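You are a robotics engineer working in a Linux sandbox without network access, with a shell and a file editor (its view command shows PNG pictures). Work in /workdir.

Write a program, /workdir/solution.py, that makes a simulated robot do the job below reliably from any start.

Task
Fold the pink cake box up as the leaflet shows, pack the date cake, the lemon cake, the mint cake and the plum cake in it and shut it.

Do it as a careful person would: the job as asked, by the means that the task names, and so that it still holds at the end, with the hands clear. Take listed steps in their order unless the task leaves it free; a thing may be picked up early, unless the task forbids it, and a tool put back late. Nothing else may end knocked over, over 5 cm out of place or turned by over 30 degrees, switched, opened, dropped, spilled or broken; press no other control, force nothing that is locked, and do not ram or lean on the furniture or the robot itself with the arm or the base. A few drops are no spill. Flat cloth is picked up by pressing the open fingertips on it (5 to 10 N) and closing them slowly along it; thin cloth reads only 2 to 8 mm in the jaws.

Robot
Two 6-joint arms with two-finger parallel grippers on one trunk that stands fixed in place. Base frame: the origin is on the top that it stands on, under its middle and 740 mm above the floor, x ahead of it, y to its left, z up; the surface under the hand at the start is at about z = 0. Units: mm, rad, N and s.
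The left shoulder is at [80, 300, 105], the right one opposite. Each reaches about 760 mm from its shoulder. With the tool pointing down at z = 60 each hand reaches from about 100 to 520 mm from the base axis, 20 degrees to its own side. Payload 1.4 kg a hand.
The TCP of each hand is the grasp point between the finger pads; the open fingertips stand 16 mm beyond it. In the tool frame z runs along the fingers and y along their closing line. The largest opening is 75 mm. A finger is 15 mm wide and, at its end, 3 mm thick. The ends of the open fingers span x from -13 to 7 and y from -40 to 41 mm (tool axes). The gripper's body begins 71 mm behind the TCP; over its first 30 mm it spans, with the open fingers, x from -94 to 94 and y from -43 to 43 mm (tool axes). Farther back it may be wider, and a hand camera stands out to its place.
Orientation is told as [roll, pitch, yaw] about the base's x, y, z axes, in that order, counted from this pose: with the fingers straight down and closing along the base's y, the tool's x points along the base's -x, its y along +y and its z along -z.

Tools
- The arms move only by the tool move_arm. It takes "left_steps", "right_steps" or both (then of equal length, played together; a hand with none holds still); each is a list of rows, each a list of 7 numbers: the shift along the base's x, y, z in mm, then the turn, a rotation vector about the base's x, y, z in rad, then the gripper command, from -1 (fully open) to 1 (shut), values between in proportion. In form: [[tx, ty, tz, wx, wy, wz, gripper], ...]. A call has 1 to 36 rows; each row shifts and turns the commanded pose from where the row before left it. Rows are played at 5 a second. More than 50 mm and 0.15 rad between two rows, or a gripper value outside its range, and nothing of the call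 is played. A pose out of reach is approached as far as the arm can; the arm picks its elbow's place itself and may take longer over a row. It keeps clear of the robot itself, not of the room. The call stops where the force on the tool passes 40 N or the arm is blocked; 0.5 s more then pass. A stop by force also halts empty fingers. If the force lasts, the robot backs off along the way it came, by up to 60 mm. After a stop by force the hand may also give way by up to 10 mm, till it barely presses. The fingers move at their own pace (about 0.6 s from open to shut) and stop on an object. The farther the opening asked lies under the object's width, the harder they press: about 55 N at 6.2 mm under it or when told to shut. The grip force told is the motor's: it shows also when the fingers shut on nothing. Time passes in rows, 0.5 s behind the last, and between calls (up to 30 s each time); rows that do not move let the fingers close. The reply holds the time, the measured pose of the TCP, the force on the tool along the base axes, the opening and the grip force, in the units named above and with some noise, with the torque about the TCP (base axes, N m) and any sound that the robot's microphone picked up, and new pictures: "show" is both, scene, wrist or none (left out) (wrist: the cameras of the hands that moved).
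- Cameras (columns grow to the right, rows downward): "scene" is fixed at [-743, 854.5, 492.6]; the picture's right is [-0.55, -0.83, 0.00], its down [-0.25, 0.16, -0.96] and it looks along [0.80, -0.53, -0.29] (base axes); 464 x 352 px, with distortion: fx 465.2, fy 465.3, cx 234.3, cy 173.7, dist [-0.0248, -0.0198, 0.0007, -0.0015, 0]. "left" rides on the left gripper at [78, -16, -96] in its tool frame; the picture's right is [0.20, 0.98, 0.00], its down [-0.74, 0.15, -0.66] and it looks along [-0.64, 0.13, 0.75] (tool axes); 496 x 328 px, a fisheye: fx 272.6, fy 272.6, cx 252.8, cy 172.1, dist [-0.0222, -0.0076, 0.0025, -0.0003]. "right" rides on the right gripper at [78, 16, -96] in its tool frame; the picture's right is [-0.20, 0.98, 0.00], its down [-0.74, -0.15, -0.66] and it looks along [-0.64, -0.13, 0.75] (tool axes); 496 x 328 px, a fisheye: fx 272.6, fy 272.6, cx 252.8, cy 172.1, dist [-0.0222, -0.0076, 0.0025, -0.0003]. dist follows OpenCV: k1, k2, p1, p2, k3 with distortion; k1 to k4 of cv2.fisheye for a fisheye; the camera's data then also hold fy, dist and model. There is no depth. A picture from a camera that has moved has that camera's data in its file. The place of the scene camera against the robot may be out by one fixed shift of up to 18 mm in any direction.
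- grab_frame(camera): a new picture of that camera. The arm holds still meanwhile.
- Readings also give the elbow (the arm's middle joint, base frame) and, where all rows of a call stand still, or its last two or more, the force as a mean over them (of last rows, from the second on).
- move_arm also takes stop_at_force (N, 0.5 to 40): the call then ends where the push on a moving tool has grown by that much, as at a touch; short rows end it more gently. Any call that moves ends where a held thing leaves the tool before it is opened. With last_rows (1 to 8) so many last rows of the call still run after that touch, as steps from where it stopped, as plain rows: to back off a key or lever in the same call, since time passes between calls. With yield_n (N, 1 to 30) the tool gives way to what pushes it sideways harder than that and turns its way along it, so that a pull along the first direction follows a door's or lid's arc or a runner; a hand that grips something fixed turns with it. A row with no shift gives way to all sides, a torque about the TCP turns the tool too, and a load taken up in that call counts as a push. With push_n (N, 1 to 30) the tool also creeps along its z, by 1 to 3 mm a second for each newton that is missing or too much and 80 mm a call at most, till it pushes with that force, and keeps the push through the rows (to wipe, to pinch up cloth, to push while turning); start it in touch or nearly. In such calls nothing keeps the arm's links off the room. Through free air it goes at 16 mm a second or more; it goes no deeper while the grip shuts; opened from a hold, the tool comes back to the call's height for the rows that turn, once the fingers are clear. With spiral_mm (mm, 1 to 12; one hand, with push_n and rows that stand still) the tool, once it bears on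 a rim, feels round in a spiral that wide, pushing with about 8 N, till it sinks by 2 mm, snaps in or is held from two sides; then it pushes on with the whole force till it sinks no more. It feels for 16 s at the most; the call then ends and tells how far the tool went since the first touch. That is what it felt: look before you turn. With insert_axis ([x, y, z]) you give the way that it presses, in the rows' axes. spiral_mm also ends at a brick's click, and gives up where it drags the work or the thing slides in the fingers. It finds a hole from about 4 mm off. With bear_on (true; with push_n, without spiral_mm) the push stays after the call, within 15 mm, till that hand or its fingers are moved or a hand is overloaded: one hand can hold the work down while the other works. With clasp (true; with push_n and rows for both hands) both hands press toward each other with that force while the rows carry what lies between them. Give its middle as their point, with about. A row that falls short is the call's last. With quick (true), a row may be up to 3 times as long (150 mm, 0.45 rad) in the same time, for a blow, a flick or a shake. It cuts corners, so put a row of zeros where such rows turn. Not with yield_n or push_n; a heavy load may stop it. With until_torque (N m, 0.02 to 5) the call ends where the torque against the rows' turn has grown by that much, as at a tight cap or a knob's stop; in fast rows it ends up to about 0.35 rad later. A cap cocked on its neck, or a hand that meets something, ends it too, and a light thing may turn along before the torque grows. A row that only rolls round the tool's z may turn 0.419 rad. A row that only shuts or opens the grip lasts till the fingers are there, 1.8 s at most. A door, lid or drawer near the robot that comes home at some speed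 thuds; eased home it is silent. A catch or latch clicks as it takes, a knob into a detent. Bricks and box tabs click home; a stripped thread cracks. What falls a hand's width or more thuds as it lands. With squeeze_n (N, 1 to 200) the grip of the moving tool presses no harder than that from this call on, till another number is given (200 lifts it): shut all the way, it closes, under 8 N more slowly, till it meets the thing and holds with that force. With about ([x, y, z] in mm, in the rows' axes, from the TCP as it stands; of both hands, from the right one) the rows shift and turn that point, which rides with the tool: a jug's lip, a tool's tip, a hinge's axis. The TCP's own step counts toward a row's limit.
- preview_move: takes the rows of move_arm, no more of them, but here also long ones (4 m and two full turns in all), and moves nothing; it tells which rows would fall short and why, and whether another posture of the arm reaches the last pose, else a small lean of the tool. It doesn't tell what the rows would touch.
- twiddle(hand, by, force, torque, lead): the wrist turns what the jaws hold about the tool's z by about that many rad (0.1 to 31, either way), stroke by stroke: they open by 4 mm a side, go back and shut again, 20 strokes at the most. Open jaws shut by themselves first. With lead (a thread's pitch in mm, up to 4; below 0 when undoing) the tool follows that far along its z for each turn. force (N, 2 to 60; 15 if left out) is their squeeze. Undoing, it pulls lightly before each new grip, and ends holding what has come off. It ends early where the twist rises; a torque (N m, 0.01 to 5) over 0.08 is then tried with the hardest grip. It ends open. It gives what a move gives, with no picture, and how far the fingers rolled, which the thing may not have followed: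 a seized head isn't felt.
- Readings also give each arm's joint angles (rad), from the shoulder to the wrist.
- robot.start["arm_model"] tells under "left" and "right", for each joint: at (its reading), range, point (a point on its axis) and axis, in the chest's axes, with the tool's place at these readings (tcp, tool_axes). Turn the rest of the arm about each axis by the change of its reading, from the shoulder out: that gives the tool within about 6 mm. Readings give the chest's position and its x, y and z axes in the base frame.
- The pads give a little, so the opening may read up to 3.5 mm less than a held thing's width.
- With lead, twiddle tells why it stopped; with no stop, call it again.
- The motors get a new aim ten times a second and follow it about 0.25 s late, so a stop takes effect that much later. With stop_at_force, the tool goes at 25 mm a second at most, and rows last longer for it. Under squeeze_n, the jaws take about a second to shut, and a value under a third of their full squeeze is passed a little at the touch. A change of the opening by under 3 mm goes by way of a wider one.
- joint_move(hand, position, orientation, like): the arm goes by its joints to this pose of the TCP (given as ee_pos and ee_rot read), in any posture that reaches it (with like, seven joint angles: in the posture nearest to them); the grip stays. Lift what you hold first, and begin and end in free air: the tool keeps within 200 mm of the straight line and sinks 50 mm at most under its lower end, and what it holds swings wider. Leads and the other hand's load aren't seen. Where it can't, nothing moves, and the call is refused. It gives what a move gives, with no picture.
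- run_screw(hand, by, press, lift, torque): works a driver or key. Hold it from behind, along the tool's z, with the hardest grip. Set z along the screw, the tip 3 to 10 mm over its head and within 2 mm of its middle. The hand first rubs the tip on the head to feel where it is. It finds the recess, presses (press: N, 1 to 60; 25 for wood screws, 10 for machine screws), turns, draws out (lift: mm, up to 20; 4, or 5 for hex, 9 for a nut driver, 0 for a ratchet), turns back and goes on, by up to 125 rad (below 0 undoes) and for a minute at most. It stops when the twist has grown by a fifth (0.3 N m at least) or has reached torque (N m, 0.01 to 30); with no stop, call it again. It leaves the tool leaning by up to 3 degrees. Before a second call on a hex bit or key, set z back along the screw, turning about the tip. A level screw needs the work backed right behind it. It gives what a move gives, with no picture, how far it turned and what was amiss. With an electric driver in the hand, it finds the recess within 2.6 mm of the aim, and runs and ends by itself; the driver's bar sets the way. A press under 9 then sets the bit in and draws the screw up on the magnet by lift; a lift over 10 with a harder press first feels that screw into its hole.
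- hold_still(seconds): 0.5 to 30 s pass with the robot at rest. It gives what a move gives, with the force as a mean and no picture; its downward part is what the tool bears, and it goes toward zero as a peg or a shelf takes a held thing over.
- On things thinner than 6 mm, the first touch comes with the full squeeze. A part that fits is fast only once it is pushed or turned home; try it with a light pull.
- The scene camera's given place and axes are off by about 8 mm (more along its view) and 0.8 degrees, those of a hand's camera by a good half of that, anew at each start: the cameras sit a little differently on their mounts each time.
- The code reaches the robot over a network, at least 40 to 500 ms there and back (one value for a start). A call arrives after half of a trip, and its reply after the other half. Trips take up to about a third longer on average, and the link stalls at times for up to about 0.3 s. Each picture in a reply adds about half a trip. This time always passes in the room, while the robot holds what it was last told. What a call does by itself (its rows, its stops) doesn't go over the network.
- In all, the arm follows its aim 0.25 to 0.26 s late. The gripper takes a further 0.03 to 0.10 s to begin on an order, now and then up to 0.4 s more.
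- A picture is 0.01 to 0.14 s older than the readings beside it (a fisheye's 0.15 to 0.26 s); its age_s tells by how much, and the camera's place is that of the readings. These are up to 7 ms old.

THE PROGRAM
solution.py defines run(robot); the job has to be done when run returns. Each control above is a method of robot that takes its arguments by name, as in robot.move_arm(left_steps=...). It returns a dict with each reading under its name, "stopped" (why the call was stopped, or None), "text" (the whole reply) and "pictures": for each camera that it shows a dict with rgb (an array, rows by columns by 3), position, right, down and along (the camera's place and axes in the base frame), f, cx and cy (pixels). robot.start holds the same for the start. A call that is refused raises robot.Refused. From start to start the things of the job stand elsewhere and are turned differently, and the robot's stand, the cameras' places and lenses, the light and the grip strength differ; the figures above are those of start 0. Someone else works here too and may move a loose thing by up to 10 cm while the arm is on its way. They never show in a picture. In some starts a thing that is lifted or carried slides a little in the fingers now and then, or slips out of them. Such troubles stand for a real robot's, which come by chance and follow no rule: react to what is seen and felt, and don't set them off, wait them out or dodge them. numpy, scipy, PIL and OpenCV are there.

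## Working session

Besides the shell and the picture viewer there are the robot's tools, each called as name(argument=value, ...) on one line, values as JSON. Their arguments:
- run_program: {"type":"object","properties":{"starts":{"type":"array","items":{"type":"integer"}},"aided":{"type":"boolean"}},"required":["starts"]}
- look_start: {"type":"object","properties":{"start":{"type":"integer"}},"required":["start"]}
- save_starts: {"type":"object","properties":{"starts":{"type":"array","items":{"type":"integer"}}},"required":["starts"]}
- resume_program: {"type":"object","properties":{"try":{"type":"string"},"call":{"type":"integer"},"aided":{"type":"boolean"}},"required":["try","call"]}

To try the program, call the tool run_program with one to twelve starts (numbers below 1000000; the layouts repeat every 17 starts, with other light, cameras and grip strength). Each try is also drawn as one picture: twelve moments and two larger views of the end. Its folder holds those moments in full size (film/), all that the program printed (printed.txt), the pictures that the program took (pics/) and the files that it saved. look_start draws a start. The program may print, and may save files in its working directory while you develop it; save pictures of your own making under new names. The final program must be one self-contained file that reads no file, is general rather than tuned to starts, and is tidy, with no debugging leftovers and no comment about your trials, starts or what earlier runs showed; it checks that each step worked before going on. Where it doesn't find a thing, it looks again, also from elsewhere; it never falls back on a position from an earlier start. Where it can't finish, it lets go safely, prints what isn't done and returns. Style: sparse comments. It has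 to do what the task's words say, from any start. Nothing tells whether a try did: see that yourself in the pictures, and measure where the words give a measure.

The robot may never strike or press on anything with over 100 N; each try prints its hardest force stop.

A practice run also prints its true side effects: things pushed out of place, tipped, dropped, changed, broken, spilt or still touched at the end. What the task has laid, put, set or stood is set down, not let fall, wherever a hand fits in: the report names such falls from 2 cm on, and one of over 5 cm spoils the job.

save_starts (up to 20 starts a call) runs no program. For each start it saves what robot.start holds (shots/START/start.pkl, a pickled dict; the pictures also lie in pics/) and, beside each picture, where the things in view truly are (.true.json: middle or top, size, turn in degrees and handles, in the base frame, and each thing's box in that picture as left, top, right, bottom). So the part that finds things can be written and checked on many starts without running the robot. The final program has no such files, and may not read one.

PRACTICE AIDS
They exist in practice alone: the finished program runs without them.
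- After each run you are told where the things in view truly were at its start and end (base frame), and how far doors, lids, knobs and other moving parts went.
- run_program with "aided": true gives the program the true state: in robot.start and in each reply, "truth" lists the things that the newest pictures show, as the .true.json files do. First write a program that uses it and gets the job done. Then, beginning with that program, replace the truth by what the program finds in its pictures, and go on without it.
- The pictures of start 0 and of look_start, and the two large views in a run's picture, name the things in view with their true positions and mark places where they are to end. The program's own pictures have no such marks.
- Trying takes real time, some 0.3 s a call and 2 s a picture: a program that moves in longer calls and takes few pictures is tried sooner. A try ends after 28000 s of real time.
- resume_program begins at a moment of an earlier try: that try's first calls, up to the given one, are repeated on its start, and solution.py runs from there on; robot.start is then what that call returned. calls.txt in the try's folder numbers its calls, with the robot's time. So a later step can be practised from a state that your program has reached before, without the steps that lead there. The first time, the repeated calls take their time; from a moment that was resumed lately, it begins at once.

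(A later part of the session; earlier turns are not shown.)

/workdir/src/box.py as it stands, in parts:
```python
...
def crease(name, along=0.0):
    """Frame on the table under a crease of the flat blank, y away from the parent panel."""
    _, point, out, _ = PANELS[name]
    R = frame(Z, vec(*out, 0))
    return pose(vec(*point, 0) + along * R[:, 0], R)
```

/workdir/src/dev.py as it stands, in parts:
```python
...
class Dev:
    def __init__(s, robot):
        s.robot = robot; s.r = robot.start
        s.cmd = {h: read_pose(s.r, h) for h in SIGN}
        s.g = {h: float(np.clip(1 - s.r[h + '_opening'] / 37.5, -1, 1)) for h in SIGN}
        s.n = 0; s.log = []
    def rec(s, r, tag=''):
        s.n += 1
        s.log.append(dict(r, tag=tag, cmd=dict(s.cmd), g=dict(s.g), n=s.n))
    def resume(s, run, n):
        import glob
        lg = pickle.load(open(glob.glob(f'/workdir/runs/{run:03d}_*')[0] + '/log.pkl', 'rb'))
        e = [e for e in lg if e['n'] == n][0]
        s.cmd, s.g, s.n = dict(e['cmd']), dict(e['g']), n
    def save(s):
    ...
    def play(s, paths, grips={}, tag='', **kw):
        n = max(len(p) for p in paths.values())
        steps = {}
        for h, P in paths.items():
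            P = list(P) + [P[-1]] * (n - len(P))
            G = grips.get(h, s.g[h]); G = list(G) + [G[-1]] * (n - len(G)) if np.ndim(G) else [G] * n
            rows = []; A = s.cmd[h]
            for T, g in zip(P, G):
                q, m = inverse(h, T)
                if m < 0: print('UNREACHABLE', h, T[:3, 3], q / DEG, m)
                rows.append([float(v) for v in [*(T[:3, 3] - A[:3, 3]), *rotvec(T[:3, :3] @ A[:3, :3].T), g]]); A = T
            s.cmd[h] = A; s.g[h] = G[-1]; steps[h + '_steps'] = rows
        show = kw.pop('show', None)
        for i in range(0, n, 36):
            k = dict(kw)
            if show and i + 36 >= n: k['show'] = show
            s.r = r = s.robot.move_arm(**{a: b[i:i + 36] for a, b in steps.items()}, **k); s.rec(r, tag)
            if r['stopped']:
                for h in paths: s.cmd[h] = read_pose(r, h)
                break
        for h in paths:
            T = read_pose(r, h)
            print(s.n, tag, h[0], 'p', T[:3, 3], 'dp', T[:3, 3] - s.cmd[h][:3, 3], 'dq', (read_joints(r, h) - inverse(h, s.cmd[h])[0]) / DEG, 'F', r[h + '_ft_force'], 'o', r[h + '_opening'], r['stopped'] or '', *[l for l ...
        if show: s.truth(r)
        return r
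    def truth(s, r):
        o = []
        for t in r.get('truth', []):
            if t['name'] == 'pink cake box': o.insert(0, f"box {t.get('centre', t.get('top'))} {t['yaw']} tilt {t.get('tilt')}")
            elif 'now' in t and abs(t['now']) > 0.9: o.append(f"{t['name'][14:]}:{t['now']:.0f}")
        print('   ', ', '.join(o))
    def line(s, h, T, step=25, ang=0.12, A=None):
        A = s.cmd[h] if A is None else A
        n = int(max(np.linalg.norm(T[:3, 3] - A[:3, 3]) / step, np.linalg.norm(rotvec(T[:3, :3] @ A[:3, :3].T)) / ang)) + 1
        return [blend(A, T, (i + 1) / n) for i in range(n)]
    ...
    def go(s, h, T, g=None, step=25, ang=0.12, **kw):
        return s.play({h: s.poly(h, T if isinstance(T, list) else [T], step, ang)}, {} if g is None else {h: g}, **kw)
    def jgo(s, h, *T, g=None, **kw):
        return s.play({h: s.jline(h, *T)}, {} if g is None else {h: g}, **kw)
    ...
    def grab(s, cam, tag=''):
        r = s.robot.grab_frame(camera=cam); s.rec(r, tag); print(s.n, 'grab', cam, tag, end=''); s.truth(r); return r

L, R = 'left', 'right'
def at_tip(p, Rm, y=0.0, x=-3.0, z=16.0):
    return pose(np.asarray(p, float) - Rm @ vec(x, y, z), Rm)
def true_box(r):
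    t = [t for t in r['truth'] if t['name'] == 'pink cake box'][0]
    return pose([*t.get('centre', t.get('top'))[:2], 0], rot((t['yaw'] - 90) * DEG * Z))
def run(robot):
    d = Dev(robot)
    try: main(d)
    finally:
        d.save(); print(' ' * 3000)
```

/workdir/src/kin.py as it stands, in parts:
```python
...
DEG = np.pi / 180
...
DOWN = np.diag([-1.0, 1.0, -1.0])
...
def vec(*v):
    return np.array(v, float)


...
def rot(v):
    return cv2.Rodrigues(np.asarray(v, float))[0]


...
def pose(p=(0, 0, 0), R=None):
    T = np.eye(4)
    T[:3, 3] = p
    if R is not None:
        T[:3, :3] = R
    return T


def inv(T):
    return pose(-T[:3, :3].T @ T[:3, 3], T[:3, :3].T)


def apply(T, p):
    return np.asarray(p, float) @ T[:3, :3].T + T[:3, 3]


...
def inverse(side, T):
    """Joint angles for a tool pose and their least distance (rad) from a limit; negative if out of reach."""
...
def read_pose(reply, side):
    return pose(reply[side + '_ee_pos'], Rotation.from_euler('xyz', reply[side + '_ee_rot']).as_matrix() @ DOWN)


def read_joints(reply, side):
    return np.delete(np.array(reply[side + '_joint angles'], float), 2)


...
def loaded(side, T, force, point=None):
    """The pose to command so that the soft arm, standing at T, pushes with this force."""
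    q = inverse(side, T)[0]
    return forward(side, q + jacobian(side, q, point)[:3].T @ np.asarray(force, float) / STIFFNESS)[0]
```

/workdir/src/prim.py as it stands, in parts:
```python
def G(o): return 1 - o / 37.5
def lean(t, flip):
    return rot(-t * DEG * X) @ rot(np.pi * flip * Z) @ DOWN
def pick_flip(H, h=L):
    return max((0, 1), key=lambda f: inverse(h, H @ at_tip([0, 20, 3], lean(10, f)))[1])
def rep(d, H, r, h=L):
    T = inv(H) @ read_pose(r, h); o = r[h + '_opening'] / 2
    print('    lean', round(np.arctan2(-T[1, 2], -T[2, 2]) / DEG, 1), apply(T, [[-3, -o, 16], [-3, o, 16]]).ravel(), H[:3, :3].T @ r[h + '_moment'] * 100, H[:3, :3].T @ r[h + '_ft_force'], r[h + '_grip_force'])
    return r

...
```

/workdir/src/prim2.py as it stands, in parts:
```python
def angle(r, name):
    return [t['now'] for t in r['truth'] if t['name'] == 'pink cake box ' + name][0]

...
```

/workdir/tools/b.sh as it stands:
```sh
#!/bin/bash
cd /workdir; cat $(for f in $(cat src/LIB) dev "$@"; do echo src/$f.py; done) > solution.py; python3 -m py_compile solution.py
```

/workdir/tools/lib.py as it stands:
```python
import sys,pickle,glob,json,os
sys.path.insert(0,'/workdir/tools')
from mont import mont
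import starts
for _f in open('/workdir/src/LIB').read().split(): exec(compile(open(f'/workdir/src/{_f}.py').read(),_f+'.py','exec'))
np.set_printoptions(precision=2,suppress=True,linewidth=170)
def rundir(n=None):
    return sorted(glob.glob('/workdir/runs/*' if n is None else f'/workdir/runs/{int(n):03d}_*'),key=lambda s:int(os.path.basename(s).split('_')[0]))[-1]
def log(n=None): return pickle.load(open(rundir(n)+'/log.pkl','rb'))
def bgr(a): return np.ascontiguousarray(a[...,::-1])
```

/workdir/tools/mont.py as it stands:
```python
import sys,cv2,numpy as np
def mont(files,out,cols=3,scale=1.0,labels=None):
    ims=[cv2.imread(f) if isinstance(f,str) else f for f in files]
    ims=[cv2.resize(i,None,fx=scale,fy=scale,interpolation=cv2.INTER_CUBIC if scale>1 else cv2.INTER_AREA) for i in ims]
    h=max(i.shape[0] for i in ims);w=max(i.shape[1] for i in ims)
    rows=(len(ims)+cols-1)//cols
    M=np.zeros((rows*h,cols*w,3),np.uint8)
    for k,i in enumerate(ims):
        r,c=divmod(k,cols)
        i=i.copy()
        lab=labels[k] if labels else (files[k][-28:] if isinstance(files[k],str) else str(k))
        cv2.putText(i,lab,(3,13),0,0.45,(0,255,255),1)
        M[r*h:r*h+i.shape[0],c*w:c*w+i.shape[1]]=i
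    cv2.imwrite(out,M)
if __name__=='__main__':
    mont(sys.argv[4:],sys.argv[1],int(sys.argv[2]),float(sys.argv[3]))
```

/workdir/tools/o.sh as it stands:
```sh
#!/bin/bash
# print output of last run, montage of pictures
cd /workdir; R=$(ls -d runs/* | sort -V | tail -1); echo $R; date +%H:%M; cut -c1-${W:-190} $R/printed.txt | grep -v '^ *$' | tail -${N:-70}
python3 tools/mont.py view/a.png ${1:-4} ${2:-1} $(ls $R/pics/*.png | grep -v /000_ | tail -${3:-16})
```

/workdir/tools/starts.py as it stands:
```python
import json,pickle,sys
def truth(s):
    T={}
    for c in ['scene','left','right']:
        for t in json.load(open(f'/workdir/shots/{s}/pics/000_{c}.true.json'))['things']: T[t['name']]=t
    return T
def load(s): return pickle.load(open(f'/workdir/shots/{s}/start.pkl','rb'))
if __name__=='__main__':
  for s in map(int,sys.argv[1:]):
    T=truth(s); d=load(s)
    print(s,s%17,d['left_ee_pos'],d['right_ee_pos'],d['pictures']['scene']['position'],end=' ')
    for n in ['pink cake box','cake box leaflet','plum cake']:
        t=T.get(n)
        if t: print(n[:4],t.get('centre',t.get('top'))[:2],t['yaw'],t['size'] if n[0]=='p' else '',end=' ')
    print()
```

```bash
cd /workdir && grep -n '' runs/018_start1/calls.txt | sed -n '19,25p' | cut -c1-150; grep ' dq ' runs/018_start1/printed.txt | sed -n 17,22p | cut -c1-120; cat > src/t8.py <<'EOF'

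def main(d):
    d.resume(18, 23)
    r = d.grab('left'); n = 'side+'
    H = true_box(r) @ crease(n, 20)
    f = pick_flip(H); sg = 1 - 2 * f
    def S(a, r, tau=0):
        t = np.interp(a, [30, 90], [45, 0]); o = 30
        p = vec(0, r * np.cos(a * DEG) + 1.5 * np.sin(a * DEG), max(3, 1.5 + r * np.sin(a * DEG) - 1.5 * np.cos(a * DEG)))
        return loaded(L, H @ at_tip(p, lean(t, f), sg * o / 2), H[:3, :3] @ vec(0, -np.sin(a * DEG), np.cos(a * DEG)) * tau / r, apply(H, p))
    for a1, hold in [(90, 0), (90, 1), (90, 3), (130, 0), (160, 0), (190, 0)]:
        a0 = angle(r, 'right side'); H = true_box(r) @ crease(n, 20)
        print('===', a0, a1)
        d.go(L, [pose([0, 0, 50]) @ S(a0 - 15, 60), S(a0 - 15, 60)], g=G(30), squeeze_n=200)
        rep(d, H, d.go(L, [S(a0 - 15, 38), S(a0, 38)] + [S(a, 38, 150) for a in np.linspace(a0 + 10, a1, 10)], step=12, show='wrist'))
        for i in range(hold): d.robot.hold_still(seconds=30)
        if hold: rep(d, H, d.go(L, d.cmd[L], show='wrist'))
        e = a1 * 0.6 - 20
        r = d.go(L, [S(a, 38, np.interp(a, [e + 10, a1], [0, 150])) for a in np.linspace(a1, e, 6)] + [S(e, 60)], show='wrist')
    a0 = angle(r, 'right side')
    for a1 in 45, 0:
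        d.go(L, [S(a0, 70), S(a0 + 30, 70), S(a0 + 30, 38)])
        rep(d, H, d.go(L, [pose(H[:3, :3] @ vec(0, -5, 3)) @ H @ at_tip(apply(inv(H) @ S(a, 38), [-3, sg * 15, 16]) + vec(0, 15 * np.sin(a * DEG), -8 * np.cos(a * DEG)), lean(10, f), sg * 15) for a in np.linspace(a0 + 20, a1, 8)], show='wrist'))
        r = d.go(L, [pose(H[:3, :3] @ vec(0, -30, 30)) @ d.cmd[L], S(90, 80)], step=10, show='wrist')
EOF
tools/b.sh prim prim2 t8
```

```text
19:19 30.5 s move_arm
20:20 33.6 s move_arm
21:21 36.8 s move_arm
22:22 40.3 s move_arm
23:23 43.8 s move_arm
24:24 45.5 s move_arm
25:25 49.1 s move_arm
19  r p [303.7 113.3  77.6] dp [-1.  -5.6  2.2] dq [-0.3 -0.6  0.2  1.1 -0.2  0.2] F [-2.4, -2.8, -0.4] o 50.0 
20  r p [304.6 119.4  24.9] dp [21.2 37.  53.6] dq [-0.1 -4.4 -2.8 -4.4 -0.3  0.3] F [0.4, -1.1, 14.2] o 49.9 
21  l p [303.6 324.2  38. ] dp [0.6 1.4 2.5] dq [ 0.3 -0.9 -0.3  0.1  0.9  0.3] F [-0.5, -1.0, 0.8] o 60.0 
22  l p [319.5 265.4  48.3] dp [-1.1 18.9 -2.2] dq [-1.3 -0.5  1.1 -0.4  3.9 -2.1] F [-0.4, 4.9, -0.7] o 60.4 
23  l p [303.5 316.   62.2] dp [-1.1  0.  -0.5] dq [ 0.3 -0.6  0.4 -0.5  0.7  0.2] F [-2.2, -1.4, -0.2] o 60.0 
24  l p [309.5 321.8  49.6] dp [2.  0.7 3.4] dq [ 0.2 -0.7 -0.5  0.2  0.4  0.6] F [-0.7, 0.7, 1.0] o 60.0 
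```

resume_program(try="018_start1", call=23, aided=true)

```text
start 1: the program ran to its end; ended at 238 s after 31 calls; force stops 0; side effects: cake box is still touched; cake box left side is still touched; picture: runs/019_start1/film.png
truly, at the start (base frame, mm): pink cake box middle [316.0, 192.0, 2.0], turned 103.0 degrees; date cake middle [674.0, 112.0, 20.0], turned 104.0 degrees; pink cake box inside top [314.0, 192.0, 3.0], turned 103.0 degrees; lemon cake middle [659.0, 201.0, 20.0], turned 100.0 degrees; mint cake middle [570.0, 185.0, 20.0], turned 104.0 degrees; plum cake middle [585.0, 97.0, 20.0], turned 92.0 degrees; pink cake box right front ear middle [402.0, 320.0, 2.0], turned to -0.0 degrees (shut 90.0, open 0.0); pink cake box front wall middle [424.0, 217.0, 2.0], turned to -0.0 degrees (shut 90.0, open 0.0); pink cake box wall top middle [451.0, 223.0, 2.0], turned to -0.0 degrees (shut 90.0, open 0.0); pink cake box inner wall middle [477.0, 230.0, 2.0], turned to 0.0 degrees (shut 90.0, open 0.0); pink cake box right side middle [292.0, 295.0, 2.0], turned to 0.0 degrees (shut 90.0, open 0.0); pink cake box left front ear middle [449.0, 115.0, 2.0], turned to -0.0 degrees (shut 90.0, open 0.0); pink cake box right back ear middle [185.0, 270.0, 2.0], turned to 0.0 degrees (shut 90.0, open 0.0); pink cake box left side middle [340.0, 89.0, 2.0], turned to 0.0 degrees (shut 90.0, open 0.0); cake box leaflet middle [601.0, -169.0, 133.0], turned 166.0 degrees; pink cake box back wall middle [208.0, 167.0, 2.0], turned to -0.0 degrees (shut 90.0, open 0.0)
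truly, at the end (base frame, mm): pink cake box middle [321.0, 187.0, 2.0], turned 100.0 degrees; date cake middle [674.0, 112.0, 20.0], turned 104.0 degrees; pink cake box inside top [320.0, 187.0, 3.0], turned 100.0 degrees; lemon cake middle [659.0, 201.0, 20.0], turned 100.0 degrees; mint cake middle [570.0, 185.0, 20.0], turned 104.0 degrees; plum cake middle [585.0, 97.0, 20.0], turned 92.0 degrees; pink cake box left side middle [340.0, 83.0, 2.0], turned to 0.1 degrees (shut 90.0, open 0.0); pink cake box right side middle [303.0, 289.0, 12.0], turned to 26.8 degrees (shut 90.0, open 0.0); pink cake box left back ear middle [231.0, 64.0, 2.0], turned to 0.2 degrees (shut 90.0, open 0.0); pink cake box back wall middle [212.0, 168.0, 2.0], turned to 0.1 degrees (shut 90.0, open 0.0); pink cake box right front ear middle [414.0, 308.0, 12.0], turned to -0.1 degrees (shut 90.0, open 0.0); pink cake box left front ear middle [450.0, 103.0, 2.0], turned to -0.0 degrees (shut 90.0, open 0.0); pink cake box front wall middle [430.0, 206.0, 2.0], turned to 0.0 degrees (shut 90.0, open 0.0); pink cake box right back ear middle [195.0, 269.0, 12.0], turned to -0.1 degrees (shut 90.0, open 0.0); pink cake box wall top middle [457.0, 211.0, 2.0], turned to -0.0 degrees (shut 90.0, open 0.0); pink cake box inner wall middle [484.0, 216.0, 2.0], turned to -0.0 degrees (shut 90.0, open 0.0)
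truly, parts that move: pink cake box right front ear turns from 90 (shut) to 0 (open) degrees: -0 at the start, -1.4 to -0 on the way, -0.1 at the end; pink cake box front wall turns from 90 (shut) to 0 (open) degrees: -0 at the start, -0 to 0.1 on the way, 0 at the end; pink cake box wall top turns from 90 (shut) to 0 (open) degrees: -0 at the start, -0 to -0 on the way, -0 at the end; pink cake box inner wall turns from 90 (shut) to 0 (open) degrees: 0 at the start, 0 to 0 on the way, -0 at the end; pink cake box right side turns from 90 (shut) to 0 (open) degrees: 0 at the start, 0 to 134.5 on the way, 26.8 at the end; pink cake box left front ear turns from 90 (shut) to 0 (open) degrees: -0 at the start, -0 to -0 on the way, -0 at the end; pink cake box right back ear turns from 90 (shut) to 0 (open) degrees: 0 at the start, -1.4 to 0.1 on the way, -0.1 at the end; pink cake box left side turns from 90 (shut) to 0 (open) degrees: 0 at the start, 0 to 1.7 on the way, 0.1 at the end
```

```bash
cd /workdir && N=200 W=150 tools/o.sh 4 0.75 | grep -v ' dq '
```

```text
runs/019_start1
22:16
24 grab left     box [318.0, 190.0, 2.0] 102.0 tilt 0, right side:28
=== 28.1 90
    box [318.0, 190.0, 2.0] 102.0 tilt 0, right side:88
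    lean 1.2 [  0.7 -30.7  39.2   0.8  -0.5  38.6] [-3.4 -1.3  0. ] [-1.3  4.1  0.2] 1.7
    box [318.0, 189.0, 2.0] 102.0 tilt 0, right side:44
=== 43.9 90
    box [318.0, 189.0, 2.0] 102.0 tilt 0, right side:89
    lean 1.4 [  0.3 -30.6  37.9   0.3  -0.4  37.2] [-5.5 -1.9  0. ] [-2.2  5.5 -1.8] 1.6
    box [319.0, 189.0, 2.0] 102.0 tilt 0, right side:90
    lean 1.4 [  1.7 -31.9  38.6   1.8  -1.8  37.9] [-3.9  0.8  1. ] [-0.4  3.7 -2.6] 1.4
    box [319.0, 189.0, 2.0] 101.0 tilt 0, right side:52
=== 51.9 90
    box [319.0, 189.0, 2.0] 101.0 tilt 0, right side:90
    lean 1.5 [ -1.4 -31.9  37.8  -1.4  -1.7  37. ] [-1.4  8.4  2. ] [-0.5  4.3 -1.8] 1.6
    box [321.0, 187.0, 2.0] 100.0 tilt 0, right side:90
    lean 1.5 [  1.7 -33.6  38.7   1.9  -3.4  37.9] [ 2.3  1.6 -1. ] [ 0.4  3.2 -0.9] 1.7
    box [321.0, 187.0, 2.0] 100.0 tilt 0, right side:52
=== 52.0 130
    box [321.0, 187.0, 2.0] 100.0 tilt 0, right side:118
    lean -0.4 [ -1.1 -48.7  32.5  -1.  -18.5  32.7] [ 6.9 -1.2 -1. ] [-2.1  5.1  1.3] 2.0
    box [321.0, 187.0, 2.0] 100.0 tilt 0, right side:60
=== 60.4 160
    box [321.0, 187.0, 2.0] 100.0 tilt 0, right side:134
    lean -2.0 [ -2.5 -53.1  21.4  -2.4 -23.   22.4] [12.  5. -1.] [0.6 4.5 4.8] 1.6
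    box [321.0, 187.0, 2.0] 100.0 tilt 0, right side:71
=== 70.9 190
    box [321.0, 187.0, 2.0] 100.0 tilt 0, right side:134, right front ear:-1, right back ear:-1
    lean -5.0 [ -4.2 -43.6   9.3  -4.  -13.5  11.9] [15.   4.5 -3. ] [1.5 3.  7. ] 2.3
    box [321.0, 187.0, 2.0] 100.0 tilt 0, right side:77, right front ear:-1, right back ear:-1
    box [321.0, 187.0, 2.0] 100.0 tilt 0, right side:37, right front ear:-1, right back ear:-1
    lean 10.6 [ 1.2 -0.1 33.2  1.1 29.3 27.7] [3.3 1.4 2. ] [ 0.7 -0.6  0.3] 0.1
    box [321.0, 187.0, 2.0] 100.0 tilt 0, right side:59, right front ear:-1, right back ear:-1
    box [321.0, 187.0, 2.0] 100.0 tilt 0, right side:3
    lean 10.1 [ 0.6  4.9 10.2  0.6 34.4  4.9] [ 1.   5.9 -1. ] [-0.4  0.8  3. ] 0.4
    box [321.0, 187.0, 2.0] 100.0 tilt 0, right side:27
```

```bash
cd /workdir && python3 - <<'EOF'
s=open('src/dev.py').read()
s=s.replace("""            print(s.n, tag, h[0], 'p',""","""            if s.verbose or r['stopped'] or 'reach' in r['text'] or 'sound' in r['text'] or 'heard' in r['text']: print(s.n, tag, h[0], 'p',""")
s=s.replace("s.n = 0; s.log = []","s.n = 0; s.log = []; s.verbose = False; s.known = {}")
s=s.replace("""            elif 'now' in t and abs(t['now']) > 0.9: o.append(f"{t['name'][14:]}:{t['now']:.0f}")
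        print('   ', ', '.join(o))""","""            elif 'now' in t:
                k = NAMES.get(t['name'][14:], t['name'])
                if abs(t['now'] - s.known.get(k, 0)) > 0.9: o.append(f"{k}:{t['now']:.0f}")
                s.known[k] = t['now']
        try: s.B = true_box(r)
        except IndexError: pass
        print('   #%d' % s.n, ', '.join(o))""")
s=s.replace("print(s.n, 'grab', cam, tag, end=''); ","")
s=s.replace("L, R = 'left', 'right'","""L, R = 'left', 'right'
NAMES = {'right side': 'side+', 'left side': 'side-', 'right front ear': 'fear+', 'left front ear': 'fear-', 'right back ear': 'bear+', 'left back ear': 'bear-', 'front wall': 'front', 'wall top': 'top', 'inner wall': 'inner', 'back wall': 'back', 'lid': 'lid', 'right lid wing': 'wing+', 'left lid wing': 'wing-', 'tuck flap': 'tuck'}""")
s=s.replace("cmd=dict(s.cmd), g=dict(s.g), n=s.n","cmd=dict(s.cmd), g=dict(s.g), n=s.n, known=dict(s.known)").replace("dict(e['g']), n","dict(e['g']), n; s.known = dict(e['known'])")
s=s.replace("    try: main(d)","    d.truth(d.r)\n    try: main(d)")
open('src/dev.py','w').write(s)
EOF
cat > src/prim.py <<'EOF'

def G(o): return float(np.clip(1 - o / 37.5, -1, 1))
def lean(t, flip):
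    return rot(-t * DEG * X) @ rot(np.pi * flip * Z) @ DOWN
def pick_flip(H, h=L, t=-30):
    return max((0, 1), key=lambda f: min(inverse(h, H @ at_tip([0, 0, 3], lean(k, f)))[1] for k in (0, t)))
def rep(d, H, r, h=L):
    T = inv(H) @ read_pose(r, h); o = r[h + '_opening'] / 2
    print('  ', d.n, 'lean', round(np.arctan2(-T[1, 2], -T[2, 2]) / DEG), apply(T, [[-3, -o, 16], [-3, o, 16]]).ravel(), 'F', (H[:3, :3].T @ r[h + '_ft_force']).round(), 'o', 2 * o, 'g', r[h + '_grip_force'])
    return r

def pinch(d, H, w, a0, F=27, sq=9, tmax=49, h=L, gap=6):
    f = pick_flip(H, h); sg = 1 - 2 * f
    yp = max(-30, w * np.cos(a0 * DEG) + 1.5 + gap - 75)
    def P(t, o, F=0, z=3.0):
        p = vec(0, yp, z)
        return loaded(h, H @ at_tip(p, lean(-t, f), -sg * o / 2), -F * Z, apply(H, p))
    E = lambda a, r=w: vec(-yp + r * np.cos(a * DEG) + 1.5 * np.sin(a * DEG), r * np.sin(a * DEG) - 1.5 - 1.5 * np.cos(a * DEG))
    t0 = -3 if a0 < 20 else 0
    h0 = E(a0) @ vec(-np.sin(t0 * DEG), np.cos(t0 * DEG))
    A = np.arange(a0, 135, 1.0); e = np.array([E(a) for a in A]); n = np.linalg.norm(e, axis=1)
    ts = (np.arctan2(e[:, 1], e[:, 0]) - np.arcsin(np.minimum(1, h0 / n))) / DEG
    O = lambda t: np.interp(t, np.maximum.accumulate(ts), np.sqrt(np.maximum(n * n - h0 * h0, 400)))
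    d.jgo(h, P(t0, 75, 0, 60), g=-1, squeeze_n=200)
    rep(d, H, d.go(h, [P(t0, 75, 0, 10), P(t0, 75, 8, 4), P(t0, 75, F)], step=12), h)
    rep(d, H, d.play({h: [P(t0, O(t0), F)] * 4}, {h: 1}, squeeze_n=sq), h)
    r = rep(d, H, d.go(h, [P(t, O(t), F) for t in np.linspace(t0, tmax, 8)[1:]], step=45, ang=.145), h)
    for i in range(2):
        r = rep(d, H, d.play({h: d.line(h, P(tmax, r[h + '_opening'], F)) * 1}, show='wrist' if i else None), h)
    o = r[h + '_opening']
    if o < 30 and r[h + '_grip_force'] > 4: d.rec(d.robot.hold_still(seconds=6))
    os = np.linspace(o, 75, 8)[1:]
    d.play({h: [P(t, k, F) for t, k in zip(np.linspace(tmax, 0, 8)[1:], os)] + [P(0, 75, F / 2), P(0, 75, 0, 6)]}, {h: [G(k + 12) for k in os]})
    return d.go(h, P(0, 75, 0, 60), show='wrist')
EOF
cat > src/t9.py <<'EOF'

def main(d):
    for n in 'side+', 'side-':
        for i in range(4):
            a0 = d.known.get(n, 0)
            if a0 > 70: break
            print('==', n, a0)
            pinch(d, d.B @ crease(n), 48, a0)
EOF
tools/b.sh prim t9
```

```text
(no output)
```

run_program(starts=[1], aided=true)

```text
start 1: the program ran to its end; ended at 153 s after 70 calls; force stops 1, the hardest at 40 N; side effects: none; picture: runs/020_start1/film.png
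truly, at the start (base frame, mm): pink cake box middle [316.0, 192.0, 2.0], turned 103.0 degrees; date cake middle [674.0, 112.0, 20.0], turned 104.0 degrees; pink cake box inside top [314.0, 192.0, 3.0], turned 103.0 degrees; lemon cake middle [659.0, 201.0, 20.0], turned 100.0 degrees; mint cake middle [570.0, 185.0, 20.0], turned 104.0 degrees; plum cake middle [585.0, 97.0, 20.0], turned 92.0 degrees; pink cake box right front ear middle [402.0, 320.0, 2.0], turned to -0.0 degrees (shut 90.0, open 0.0); pink cake box front wall middle [424.0, 217.0, 2.0], turned to -0.0 degrees (shut 90.0, open 0.0); pink cake box wall top middle [451.0, 223.0, 2.0], turned to -0.0 degrees (shut 90.0, open 0.0); pink cake box inner wall middle [477.0, 230.0, 2.0], turned to 0.0 degrees (shut 90.0, open 0.0); pink cake box right side middle [292.0, 295.0, 2.0], turned to 0.0 degrees (shut 90.0, open 0.0); pink cake box left front ear middle [449.0, 115.0, 2.0], turned to -0.0 degrees (shut 90.0, open 0.0); pink cake box right back ear middle [185.0, 270.0, 2.0], turned to 0.0 degrees (shut 90.0, open 0.0); pink cake box left side middle [340.0, 89.0, 2.0], turned to 0.0 degrees (shut 90.0, open 0.0); cake box leaflet middle [601.0, -169.0, 133.0], turned 166.0 degrees; pink cake box back wall middle [208.0, 167.0, 2.0], turned to -0.0 degrees (shut 90.0, open 0.0)
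truly, at the end (base frame, mm): pink cake box middle [295.0, 241.0, 2.0], turned 106.0 degrees; date cake middle [674.0, 112.0, 20.0], turned 104.0 degrees; pink cake box inside top [294.0, 241.0, 3.0], turned 106.0 degrees; lemon cake middle [659.0, 201.0, 20.0], turned 100.0 degrees; mint cake middle [570.0, 185.0, 20.0], turned 104.0 degrees; plum cake middle [585.0, 97.0, 20.0], turned 92.0 degrees; pink cake box left side middle [324.0, 140.0, 2.0], turned to 1.1 degrees (shut 90.0, open 0.0); pink cake box left back ear middle [218.0, 110.0, 2.0], turned to 0.5 degrees (shut 90.0, open 0.0); pink cake box left front ear middle [432.0, 171.0, 2.0], turned to 0.4 degrees (shut 90.0, open 0.0); pink cake box back wall middle [189.0, 211.0, 2.0], turned to 0.0 degrees (shut 90.0, open 0.0); pink cake box front wall middle [402.0, 272.0, 2.0], turned to 0.3 degrees (shut 90.0, open 0.0); pink cake box wall top middle [428.0, 279.0, 2.0], turned to -0.1 degrees (shut 90.0, open 0.0); pink cake box right side middle [272.0, 322.0, 26.0], turned to 84.3 degrees (shut 90.0, open 0.0); pink cake box inner wall middle [454.0, 287.0, 2.0], turned to -0.1 degrees (shut 90.0, open 0.0); pink cake box right back ear middle [165.0, 295.0, 25.0], turned to -6.9 degrees (shut 90.0, open 0.0); pink cake box left lid wing middle [110.0, 89.0, 2.0], turned to 0.1 degrees (shut 90.0, open 0.0)
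truly, parts that move: pink cake box right front ear turns from 90 (shut) to 0 (open) degrees: -0 at the start, -23.8 to 0.1 on the way, -6.8 at the end; pink cake box front wall turns from 90 (shut) to 0 (open) degrees: -0 at the start, -0 to 0.9 on the way, 0.3 at the end; pink cake box wall top turns from 90 (shut) to 0 (open) degrees: -0 at the start, -0.1 to -0 on the way, -0.1 at the end; pink cake box inner wall turns from 90 (shut) to 0 (open) degrees: 0 at the start, -0.1 to 0 on the way, -0.1 at the end; pink cake box right side turns from 90 (shut) to 0 (open) degrees: 0 at the start, 0 to 144.8 on the way, 84.3 at the end; pink cake box left front ear turns from 90 (shut) to 0 (open) degrees: -0 at the start, -0 to 0.5 on the way, 0.4 at the end; pink cake box right back ear turns from 90 (shut) to 0 (open) degrees: 0 at the start, -23.8 to 0.1 on the way, -6.9 at the end; pink cake box left side turns from 90 (shut) to 0 (open) degrees: 0 at the start, 0 to 1.3 on the way, 1.1 at the end
```

```bash
cd /workdir && N=200 W=150 tools/o.sh 4 0.75
```

```text
runs/020_start1
22:20
   #0 box [316.0, 192.0, 2.0] 103.0 tilt 0
== side+ 0.0
   2 lean 2 [  0.2 -15.7   1.    0.4  59.3  -1.1] F [-0. -1. 27.] o 75.0 g 0.1
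   3 lean 2 [ -0.3 -14.6   1.   -0.   50.   -1.6] F [ 0.  1. 25.] o 64.7 g 10.5
   4 lean -46 [ -2.  -19.1   0.3  -2.6   4.5  24.6] F [-1. -0. 23.] o 33.9 g 0.0
   5 lean -46 [ -2.  -18.7   0.2  -2.1 -14.8   4.2] F [-2.  2. 21.] o 5.6 g 0.0
   #6 box [317.0, 194.0, 2.0] 103.0 tilt 0, side+:4
   6 lean -47 [ -2.1 -20.2  -1.3  -2.1 -20.2  -1.3] F [-0.  2. 26.] o 0.0 g 15.1
   #9 box [316.0, 194.0, 2.0] 103.0 tilt 0
== side+ 4.2
   11 lean 1 [  0.4 -15.2   1.1   0.4  59.8  -0.8] F [-1. -1. 26.] o 75.0 g 0.1
   12 lean 2 [ -0.3 -15.3   0.9  -0.1  48.7  -1.7] F [ 1. -1. 25.] o 64.1 g 6.4
   13 lean -49 [ -2.  -13.3   0.3  -2.   18.9  36.9] F [-2.  5. 19.] o 48.8 g 0.0
   14 lean -50 [ -1.8 -10.8   0.4  -1.8  17.5  33.9] F [-2.  6. 23.] o 43.8 g 6.7
   #15 box [317.0, 186.0, 2.0] 102.0 tilt 0, side+:54
   15 lean -50 [ -1.8 -11.    0.4  -1.8  17.1  34. ] F [-2.  6. 23.] o 43.8 g 6.1
   #17 box [317.0, 186.0, 2.0] 102.0 tilt 0, side+:22
== side+ 21.5
   19 lean -2 [ -0.2 -16.5   0.3  -0.1  57.4   2.3] F [ 1. -1. 26.] o 73.9 g 0.1
   20 lean -1 [  0.7 -14.3   1.    0.5  45.2   2. ] F [ 0. -0. 24.] o 59.5 g 6.0
   21 lean -51 [-1.5 -6.8  0.6 -1.3 19.6 33.5] F [-3.  9. 22.] o 42.2 g 8.6
   22 lean -52 [-2.  -6.2  0.2 -1.5 19.8 33.3] F [-2.  8. 22.] o 42.1 g 9.2
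   #23 box [318.0, 186.0, 2.0] 102.0 tilt 0, side+:77
   23 lean -52 [-2.  -6.2  0.3 -1.5 19.8 33.4] F [-2.  8. 21.] o 42.1 g 9.2
   #25 box [317.0, 183.0, 2.0] 102.0 tilt 0, side+:40
== side+ 40.0
   27 lean -2 [  0.3 -23.7   0.9   0.3  50.9   3.1] F [ 1.  1. 24.] o 74.6 g 0.2
   28 lean -1 [  0.2 -21.8   0.7  -0.3  35.2   1.5] F [ 0.  1. 26.] o 57.0 g 2.6
   29 lean -48 [ -1.1 -26.4  -0.2  -1.2 -13.6  14.1] F [-0.  4. 26.] o 19.2 g 0.0
   30 lean -49 [ -1.1 -22.3   1.1  -1.2 -16.1   8.4] F [-1.  3. 22.] o 9.6 g 9.6
   #31 box [317.0, 185.0, 2.0] 103.0 tilt 0, side+:144, bear+:-16, fear+:-16
   31 lean -50 [ -1.3 -22.7   0.2  -1.2 -16.3   7.8] F [-1.  6. 24.] o 9.9 g 10.8
   #34 box [317.0, 184.0, 2.0] 103.0 tilt 0, side+:85, bear+:-7, fear+:-7
== side- 0.0
   36 lean 1 [ -2.7  59.4  -1.4  -2.6 -15.    0.6] F [-0. -4. 24.] o 74.4 g 0.1
37  l p [337.1  85.9  18.2] dp [0. 0. 0.] dq [-0.1  0.  -0.1  0.1 -0.  -0.1] F [0.1, 0.2, -0.6] o 65.7 stopped in row 4 (left hand): the force on the 
   37 lean 2 [ -0.4  50.9   1.   -0.3 -14.8   3.3] F [-0. -0. -1.] o 65.7 g 0.1
   38 lean -45 [ -1.3   4.8  21.6  -0.8 -18.6  -2. ] F [ 0. -1. 25.] o 33.3 g 0.1
   39 lean -45 [ -2.2 -10.5   5.4  -2.  -18.2  -2.3] F [-0. -0. 26.] o 10.9 g 0.1
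   #40 box [319.0, 180.0, 2.0] 102.0 tilt 0, side-:1
   40 lean -46 [ -2.4 -18.2  -3.3  -2.4 -18.2  -3.3] F [-1.  2. 27.] o 0.0 g 27.8
   #43 box [319.0, 180.0, 2.0] 102.0 tilt 0
== side- 1.0
   45 lean 1 [ -4.5  61.4  -1.3  -4.6 -12.7   0.4] F [-0. -4. 25.] o 74.2 g 0.1
   46 lean 2 [ -5.   52.8  -1.4  -5.1 -10.4   0.3] F [-2. -1. 26.] o 63.2 g 7.3
   47 lean -33 [ 19.  -34.1  21.7  20.5 -60.8   4.7] F [-3. -1.  9.] o 31.7 g 0.0
   48 lean -33 [ 19.5 -47.   11.8  20.1 -58.9   4. ] F [-1.  1.  9.] o 14.3 g 0.1
   #49 box [305.0, 198.0, 2.0] 103.0 tilt 0
   49 lean -33 [ 19.5 -57.3   3.2  19.5 -57.3   3.2] F [-0.  2.  9.] o 0.0 g 19.7
   #52 box [301.0, 214.0, 2.0] 104.0 tilt 0
== side- 1.2
   54 lean 0 [-6.7 68.1 11.3 -7.4 -6.9 11.6] F [-1.  0.  0.] o 75.0 g 0.1
   55 lean 1 [-5.3 52.9  6.6 -5.6 -4.1  7.4] F [ 1. -0.  1.] o 57.0 g 0.0
   56 lean -31 [ 25.  -42.5  17.3  26.1 -62.5   5.4] F [ 0. -0.  5.] o 23.3 g 0.1
   57 lean -32 [ 24.  -59.1   4.1  24.  -59.1   4.1] F [0. 1. 8.] o 0.0 g 29.5
   #58 box [302.0, 212.0, 2.0] 104.0 tilt 0
   58 lean -34 [ 23.7 -59.8   3.4  23.7 -59.8   3.4] F [-1.  1. 11.] o 0.0 g 30.2
   #61 box [298.0, 228.0, 2.0] 105.0 tilt 0
== side- 1.2
   63 lean 0 [-7.6 68.1 14.4 -8.3 -6.7 14.3] F [ 1. -0.  0.] o 74.8 g 0.0
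   64 lean 1 [-5.6 53.4  9.6 -5.8 -2.4 10.1] F [-0.  2.  0.] o 55.8 g 0.2
   65 lean -31 [ 24.9 -42.6  16.6  25.7 -61.9   5.2] F [-1. -0.  6.] o 22.4 g 0.0
   66 lean -32 [ 23.3 -57.1   6.3  23.4 -59.3   4.9] F [0. 1. 6.] o 2.6 g 0.0
   #67 box [299.0, 226.0, 2.0] 105.0 tilt 0
   67 lean -33 [ 22.8 -59.6   3.3  22.8 -59.6   3.3] F [1. 3. 8.] o 0.0 g 45.6
   #70 box [295.0, 241.0, 2.0] 106.0 tilt 0
```

```bash
cd /workdir && python3 - <<'EOF'
exec(open('tools/lib.py').read())
lg=log(20)
for e in lg:
    if e['n'] in (36,37,38,46,47,48,51,52,53):
        print(e['n'], [l for l in e['text'].split('\n') if not l.startswith(('right','chest','left_e','left_o','left_g'))], inverse('left',e['cmd']['left'])[0]/DEG, read_joints(e,'left')/DEG)
EOF
python3 tools/mont.py view/a.png 4 1 $(ls runs/020_start1/pics/*.png | grep -v 000_ | sed -n 5,12p)
```

```text
36 ['time: 74.1', 'left_ft_force: [-0.7, 3.9, 24.4]', 'left_moment: [-0.06, 0.01, 0.0]', 'left_joint angles: [0.578, 0.513, 0.0, 1.62, 1.031, 1.585, 0.806]', "left joints allow a turn about the tool's z of: [2.967, -1.222]"] [33.52 35.04 96.09 50.22 91.67 46.9 ] [33.12 29.39 92.82 59.07 90.81 46.18]
37 ['time: 75.5', 'left_ft_force: [0.1, 0.2, -0.6]', 'left_mean force: [1.58, 0.37, 26.16]', 'left_moment: [0.03, 0.02, 0.0]', 'left_joint angles: [0.574, 0.504, 0.0, 1.621, 1.049, 1.587, 0.803]', "left joints allow a turn about the tool's z of: [2.967, -1.222]", 'stops so far: 1, the hardest at 40 N', 'stopped in row 4 (left hand): the force on the tool passed its limit at 40 N (the readings are from after the stop); the commanded pose is now the measured one'] [33.14 34.46 96.97 50.36 92.01 46.51] [32.89 28.88 92.88 60.1  90.93 46.01]
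38 ['time: 77.9', 'left_ft_force: [-0.3, 0.7, 24.7]', 'left_moment: [0.13, 0.11, 0.01]', 'left_joint angles: [0.185, 0.164, 0.0, 2.33, 0.244, 0.871, 0.583]', "left joints allow a turn about the tool's z of: [2.793, -1.571]", 'stops so far: 1, the hardest at 40 N'] [ 10.23  13.85 137.73  20.17  63.77  28.41] [ 10.6    9.4  133.5   13.98  49.9   33.4 ]
46 ['time: 96.5', 'left_ft_force: [1.4, 1.5, 25.6]', 'left_mean force: [0.22, 1.27, 26.24]', 'left_moment: [0.38, 0.17, 0.02]', 'left_joint angles: [0.59, 0.517, 0.0, 1.609, 1.025, 1.6, 0.798]', "left joints allow a turn about the tool's z of: [2.967, -1.222]", 'stops so far: 1, the hardest at 40 N'] [33.74 35.17 95.99 50.7  91.96 46.12] [33.8  29.62 92.19 58.73 91.67 45.72]
47 ['time: 99.1', 'left_ft_force: [2.2, 2.0, 8.9]', 'left_moment: [0.04, -0.08, 0.05]', 'left_joint angles: [0.19, 0.068, 0.0, 2.288, 0.545, 1.051, 0.51]', "left joints allow a turn about the tool's z of: [2.793, -1.571]", 'stops so far: 1, the hardest at 40 N'] [ 10.97  14.72 136.75  20.44  63.71  28.08] [ 10.89   3.9  131.09  31.23  60.22  29.22]
48 ['time: 100.3', 'left_ft_force: [1.0, -0.9, 8.6]', 'left_moment: [0.0, -0.04, 0.06]', 'left_joint angles: [0.164, 0.07, 0.0, 2.316, 0.515, 1.031, 0.48]', "left joints allow a turn about the tool's z of: [2.618, -1.571]", 'stops so far: 1, the hardest at 40 N'] [  9.49  15.72 137.82  19.2   64.4   26.18] [  9.4    4.01 132.7   29.51  59.07  27.5 ]
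51 ['time: 110.6', 'left_ft_force: [0.8, 0.0, -2.0]', 'left_moment: [0.01, -0.05, 0.02]', 'left_joint angles: [0.574, 0.431, 0.0, 1.539, 1.173, 1.564, 0.771]', "left joints allow a turn about the tool's z of: [2.967, -1.222]", 'stops so far: 1, the hardest at 40 N'] [33.14 27.45 94.08 58.47 90.   45.14] [32.89 24.69 88.18 67.21 89.61 44.18]
52 ['time: 112.0', 'left_ft_force: [-1.9, 0.4, -1.3]', 'left_moment: [-0.03, -0.01, -0.01]', 'left_joint angles: [0.574, 0.421, 0.0, 1.335, 1.382, 1.564, 0.773]', "left joints allow a turn about the tool's z of: [2.967, -1.222]", 'stops so far: 1, the hardest at 40 N'] [33.14 24.92 85.24 69.84 90.   45.14] [32.89 24.12 76.49 79.18 89.61 44.29]
53 ['time: 113.1', 'left_ft_force: [0.5, -0.6, -0.5]', 'left_moment: [-0.03, 0.01, 0.0]', 'left_joint angles: [0.539, 0.325, 0.0, 1.447, 1.382, 1.595, 0.771]', "left joints allow a turn about the tool's z of: [2.967, -1.222]", 'stops so far: 1, the hardest at 40 N'] [30.62 20.03 92.62 69.46 92.13 44.66] [30.88 18.62 82.91 79.18 91.39 44.18]
```

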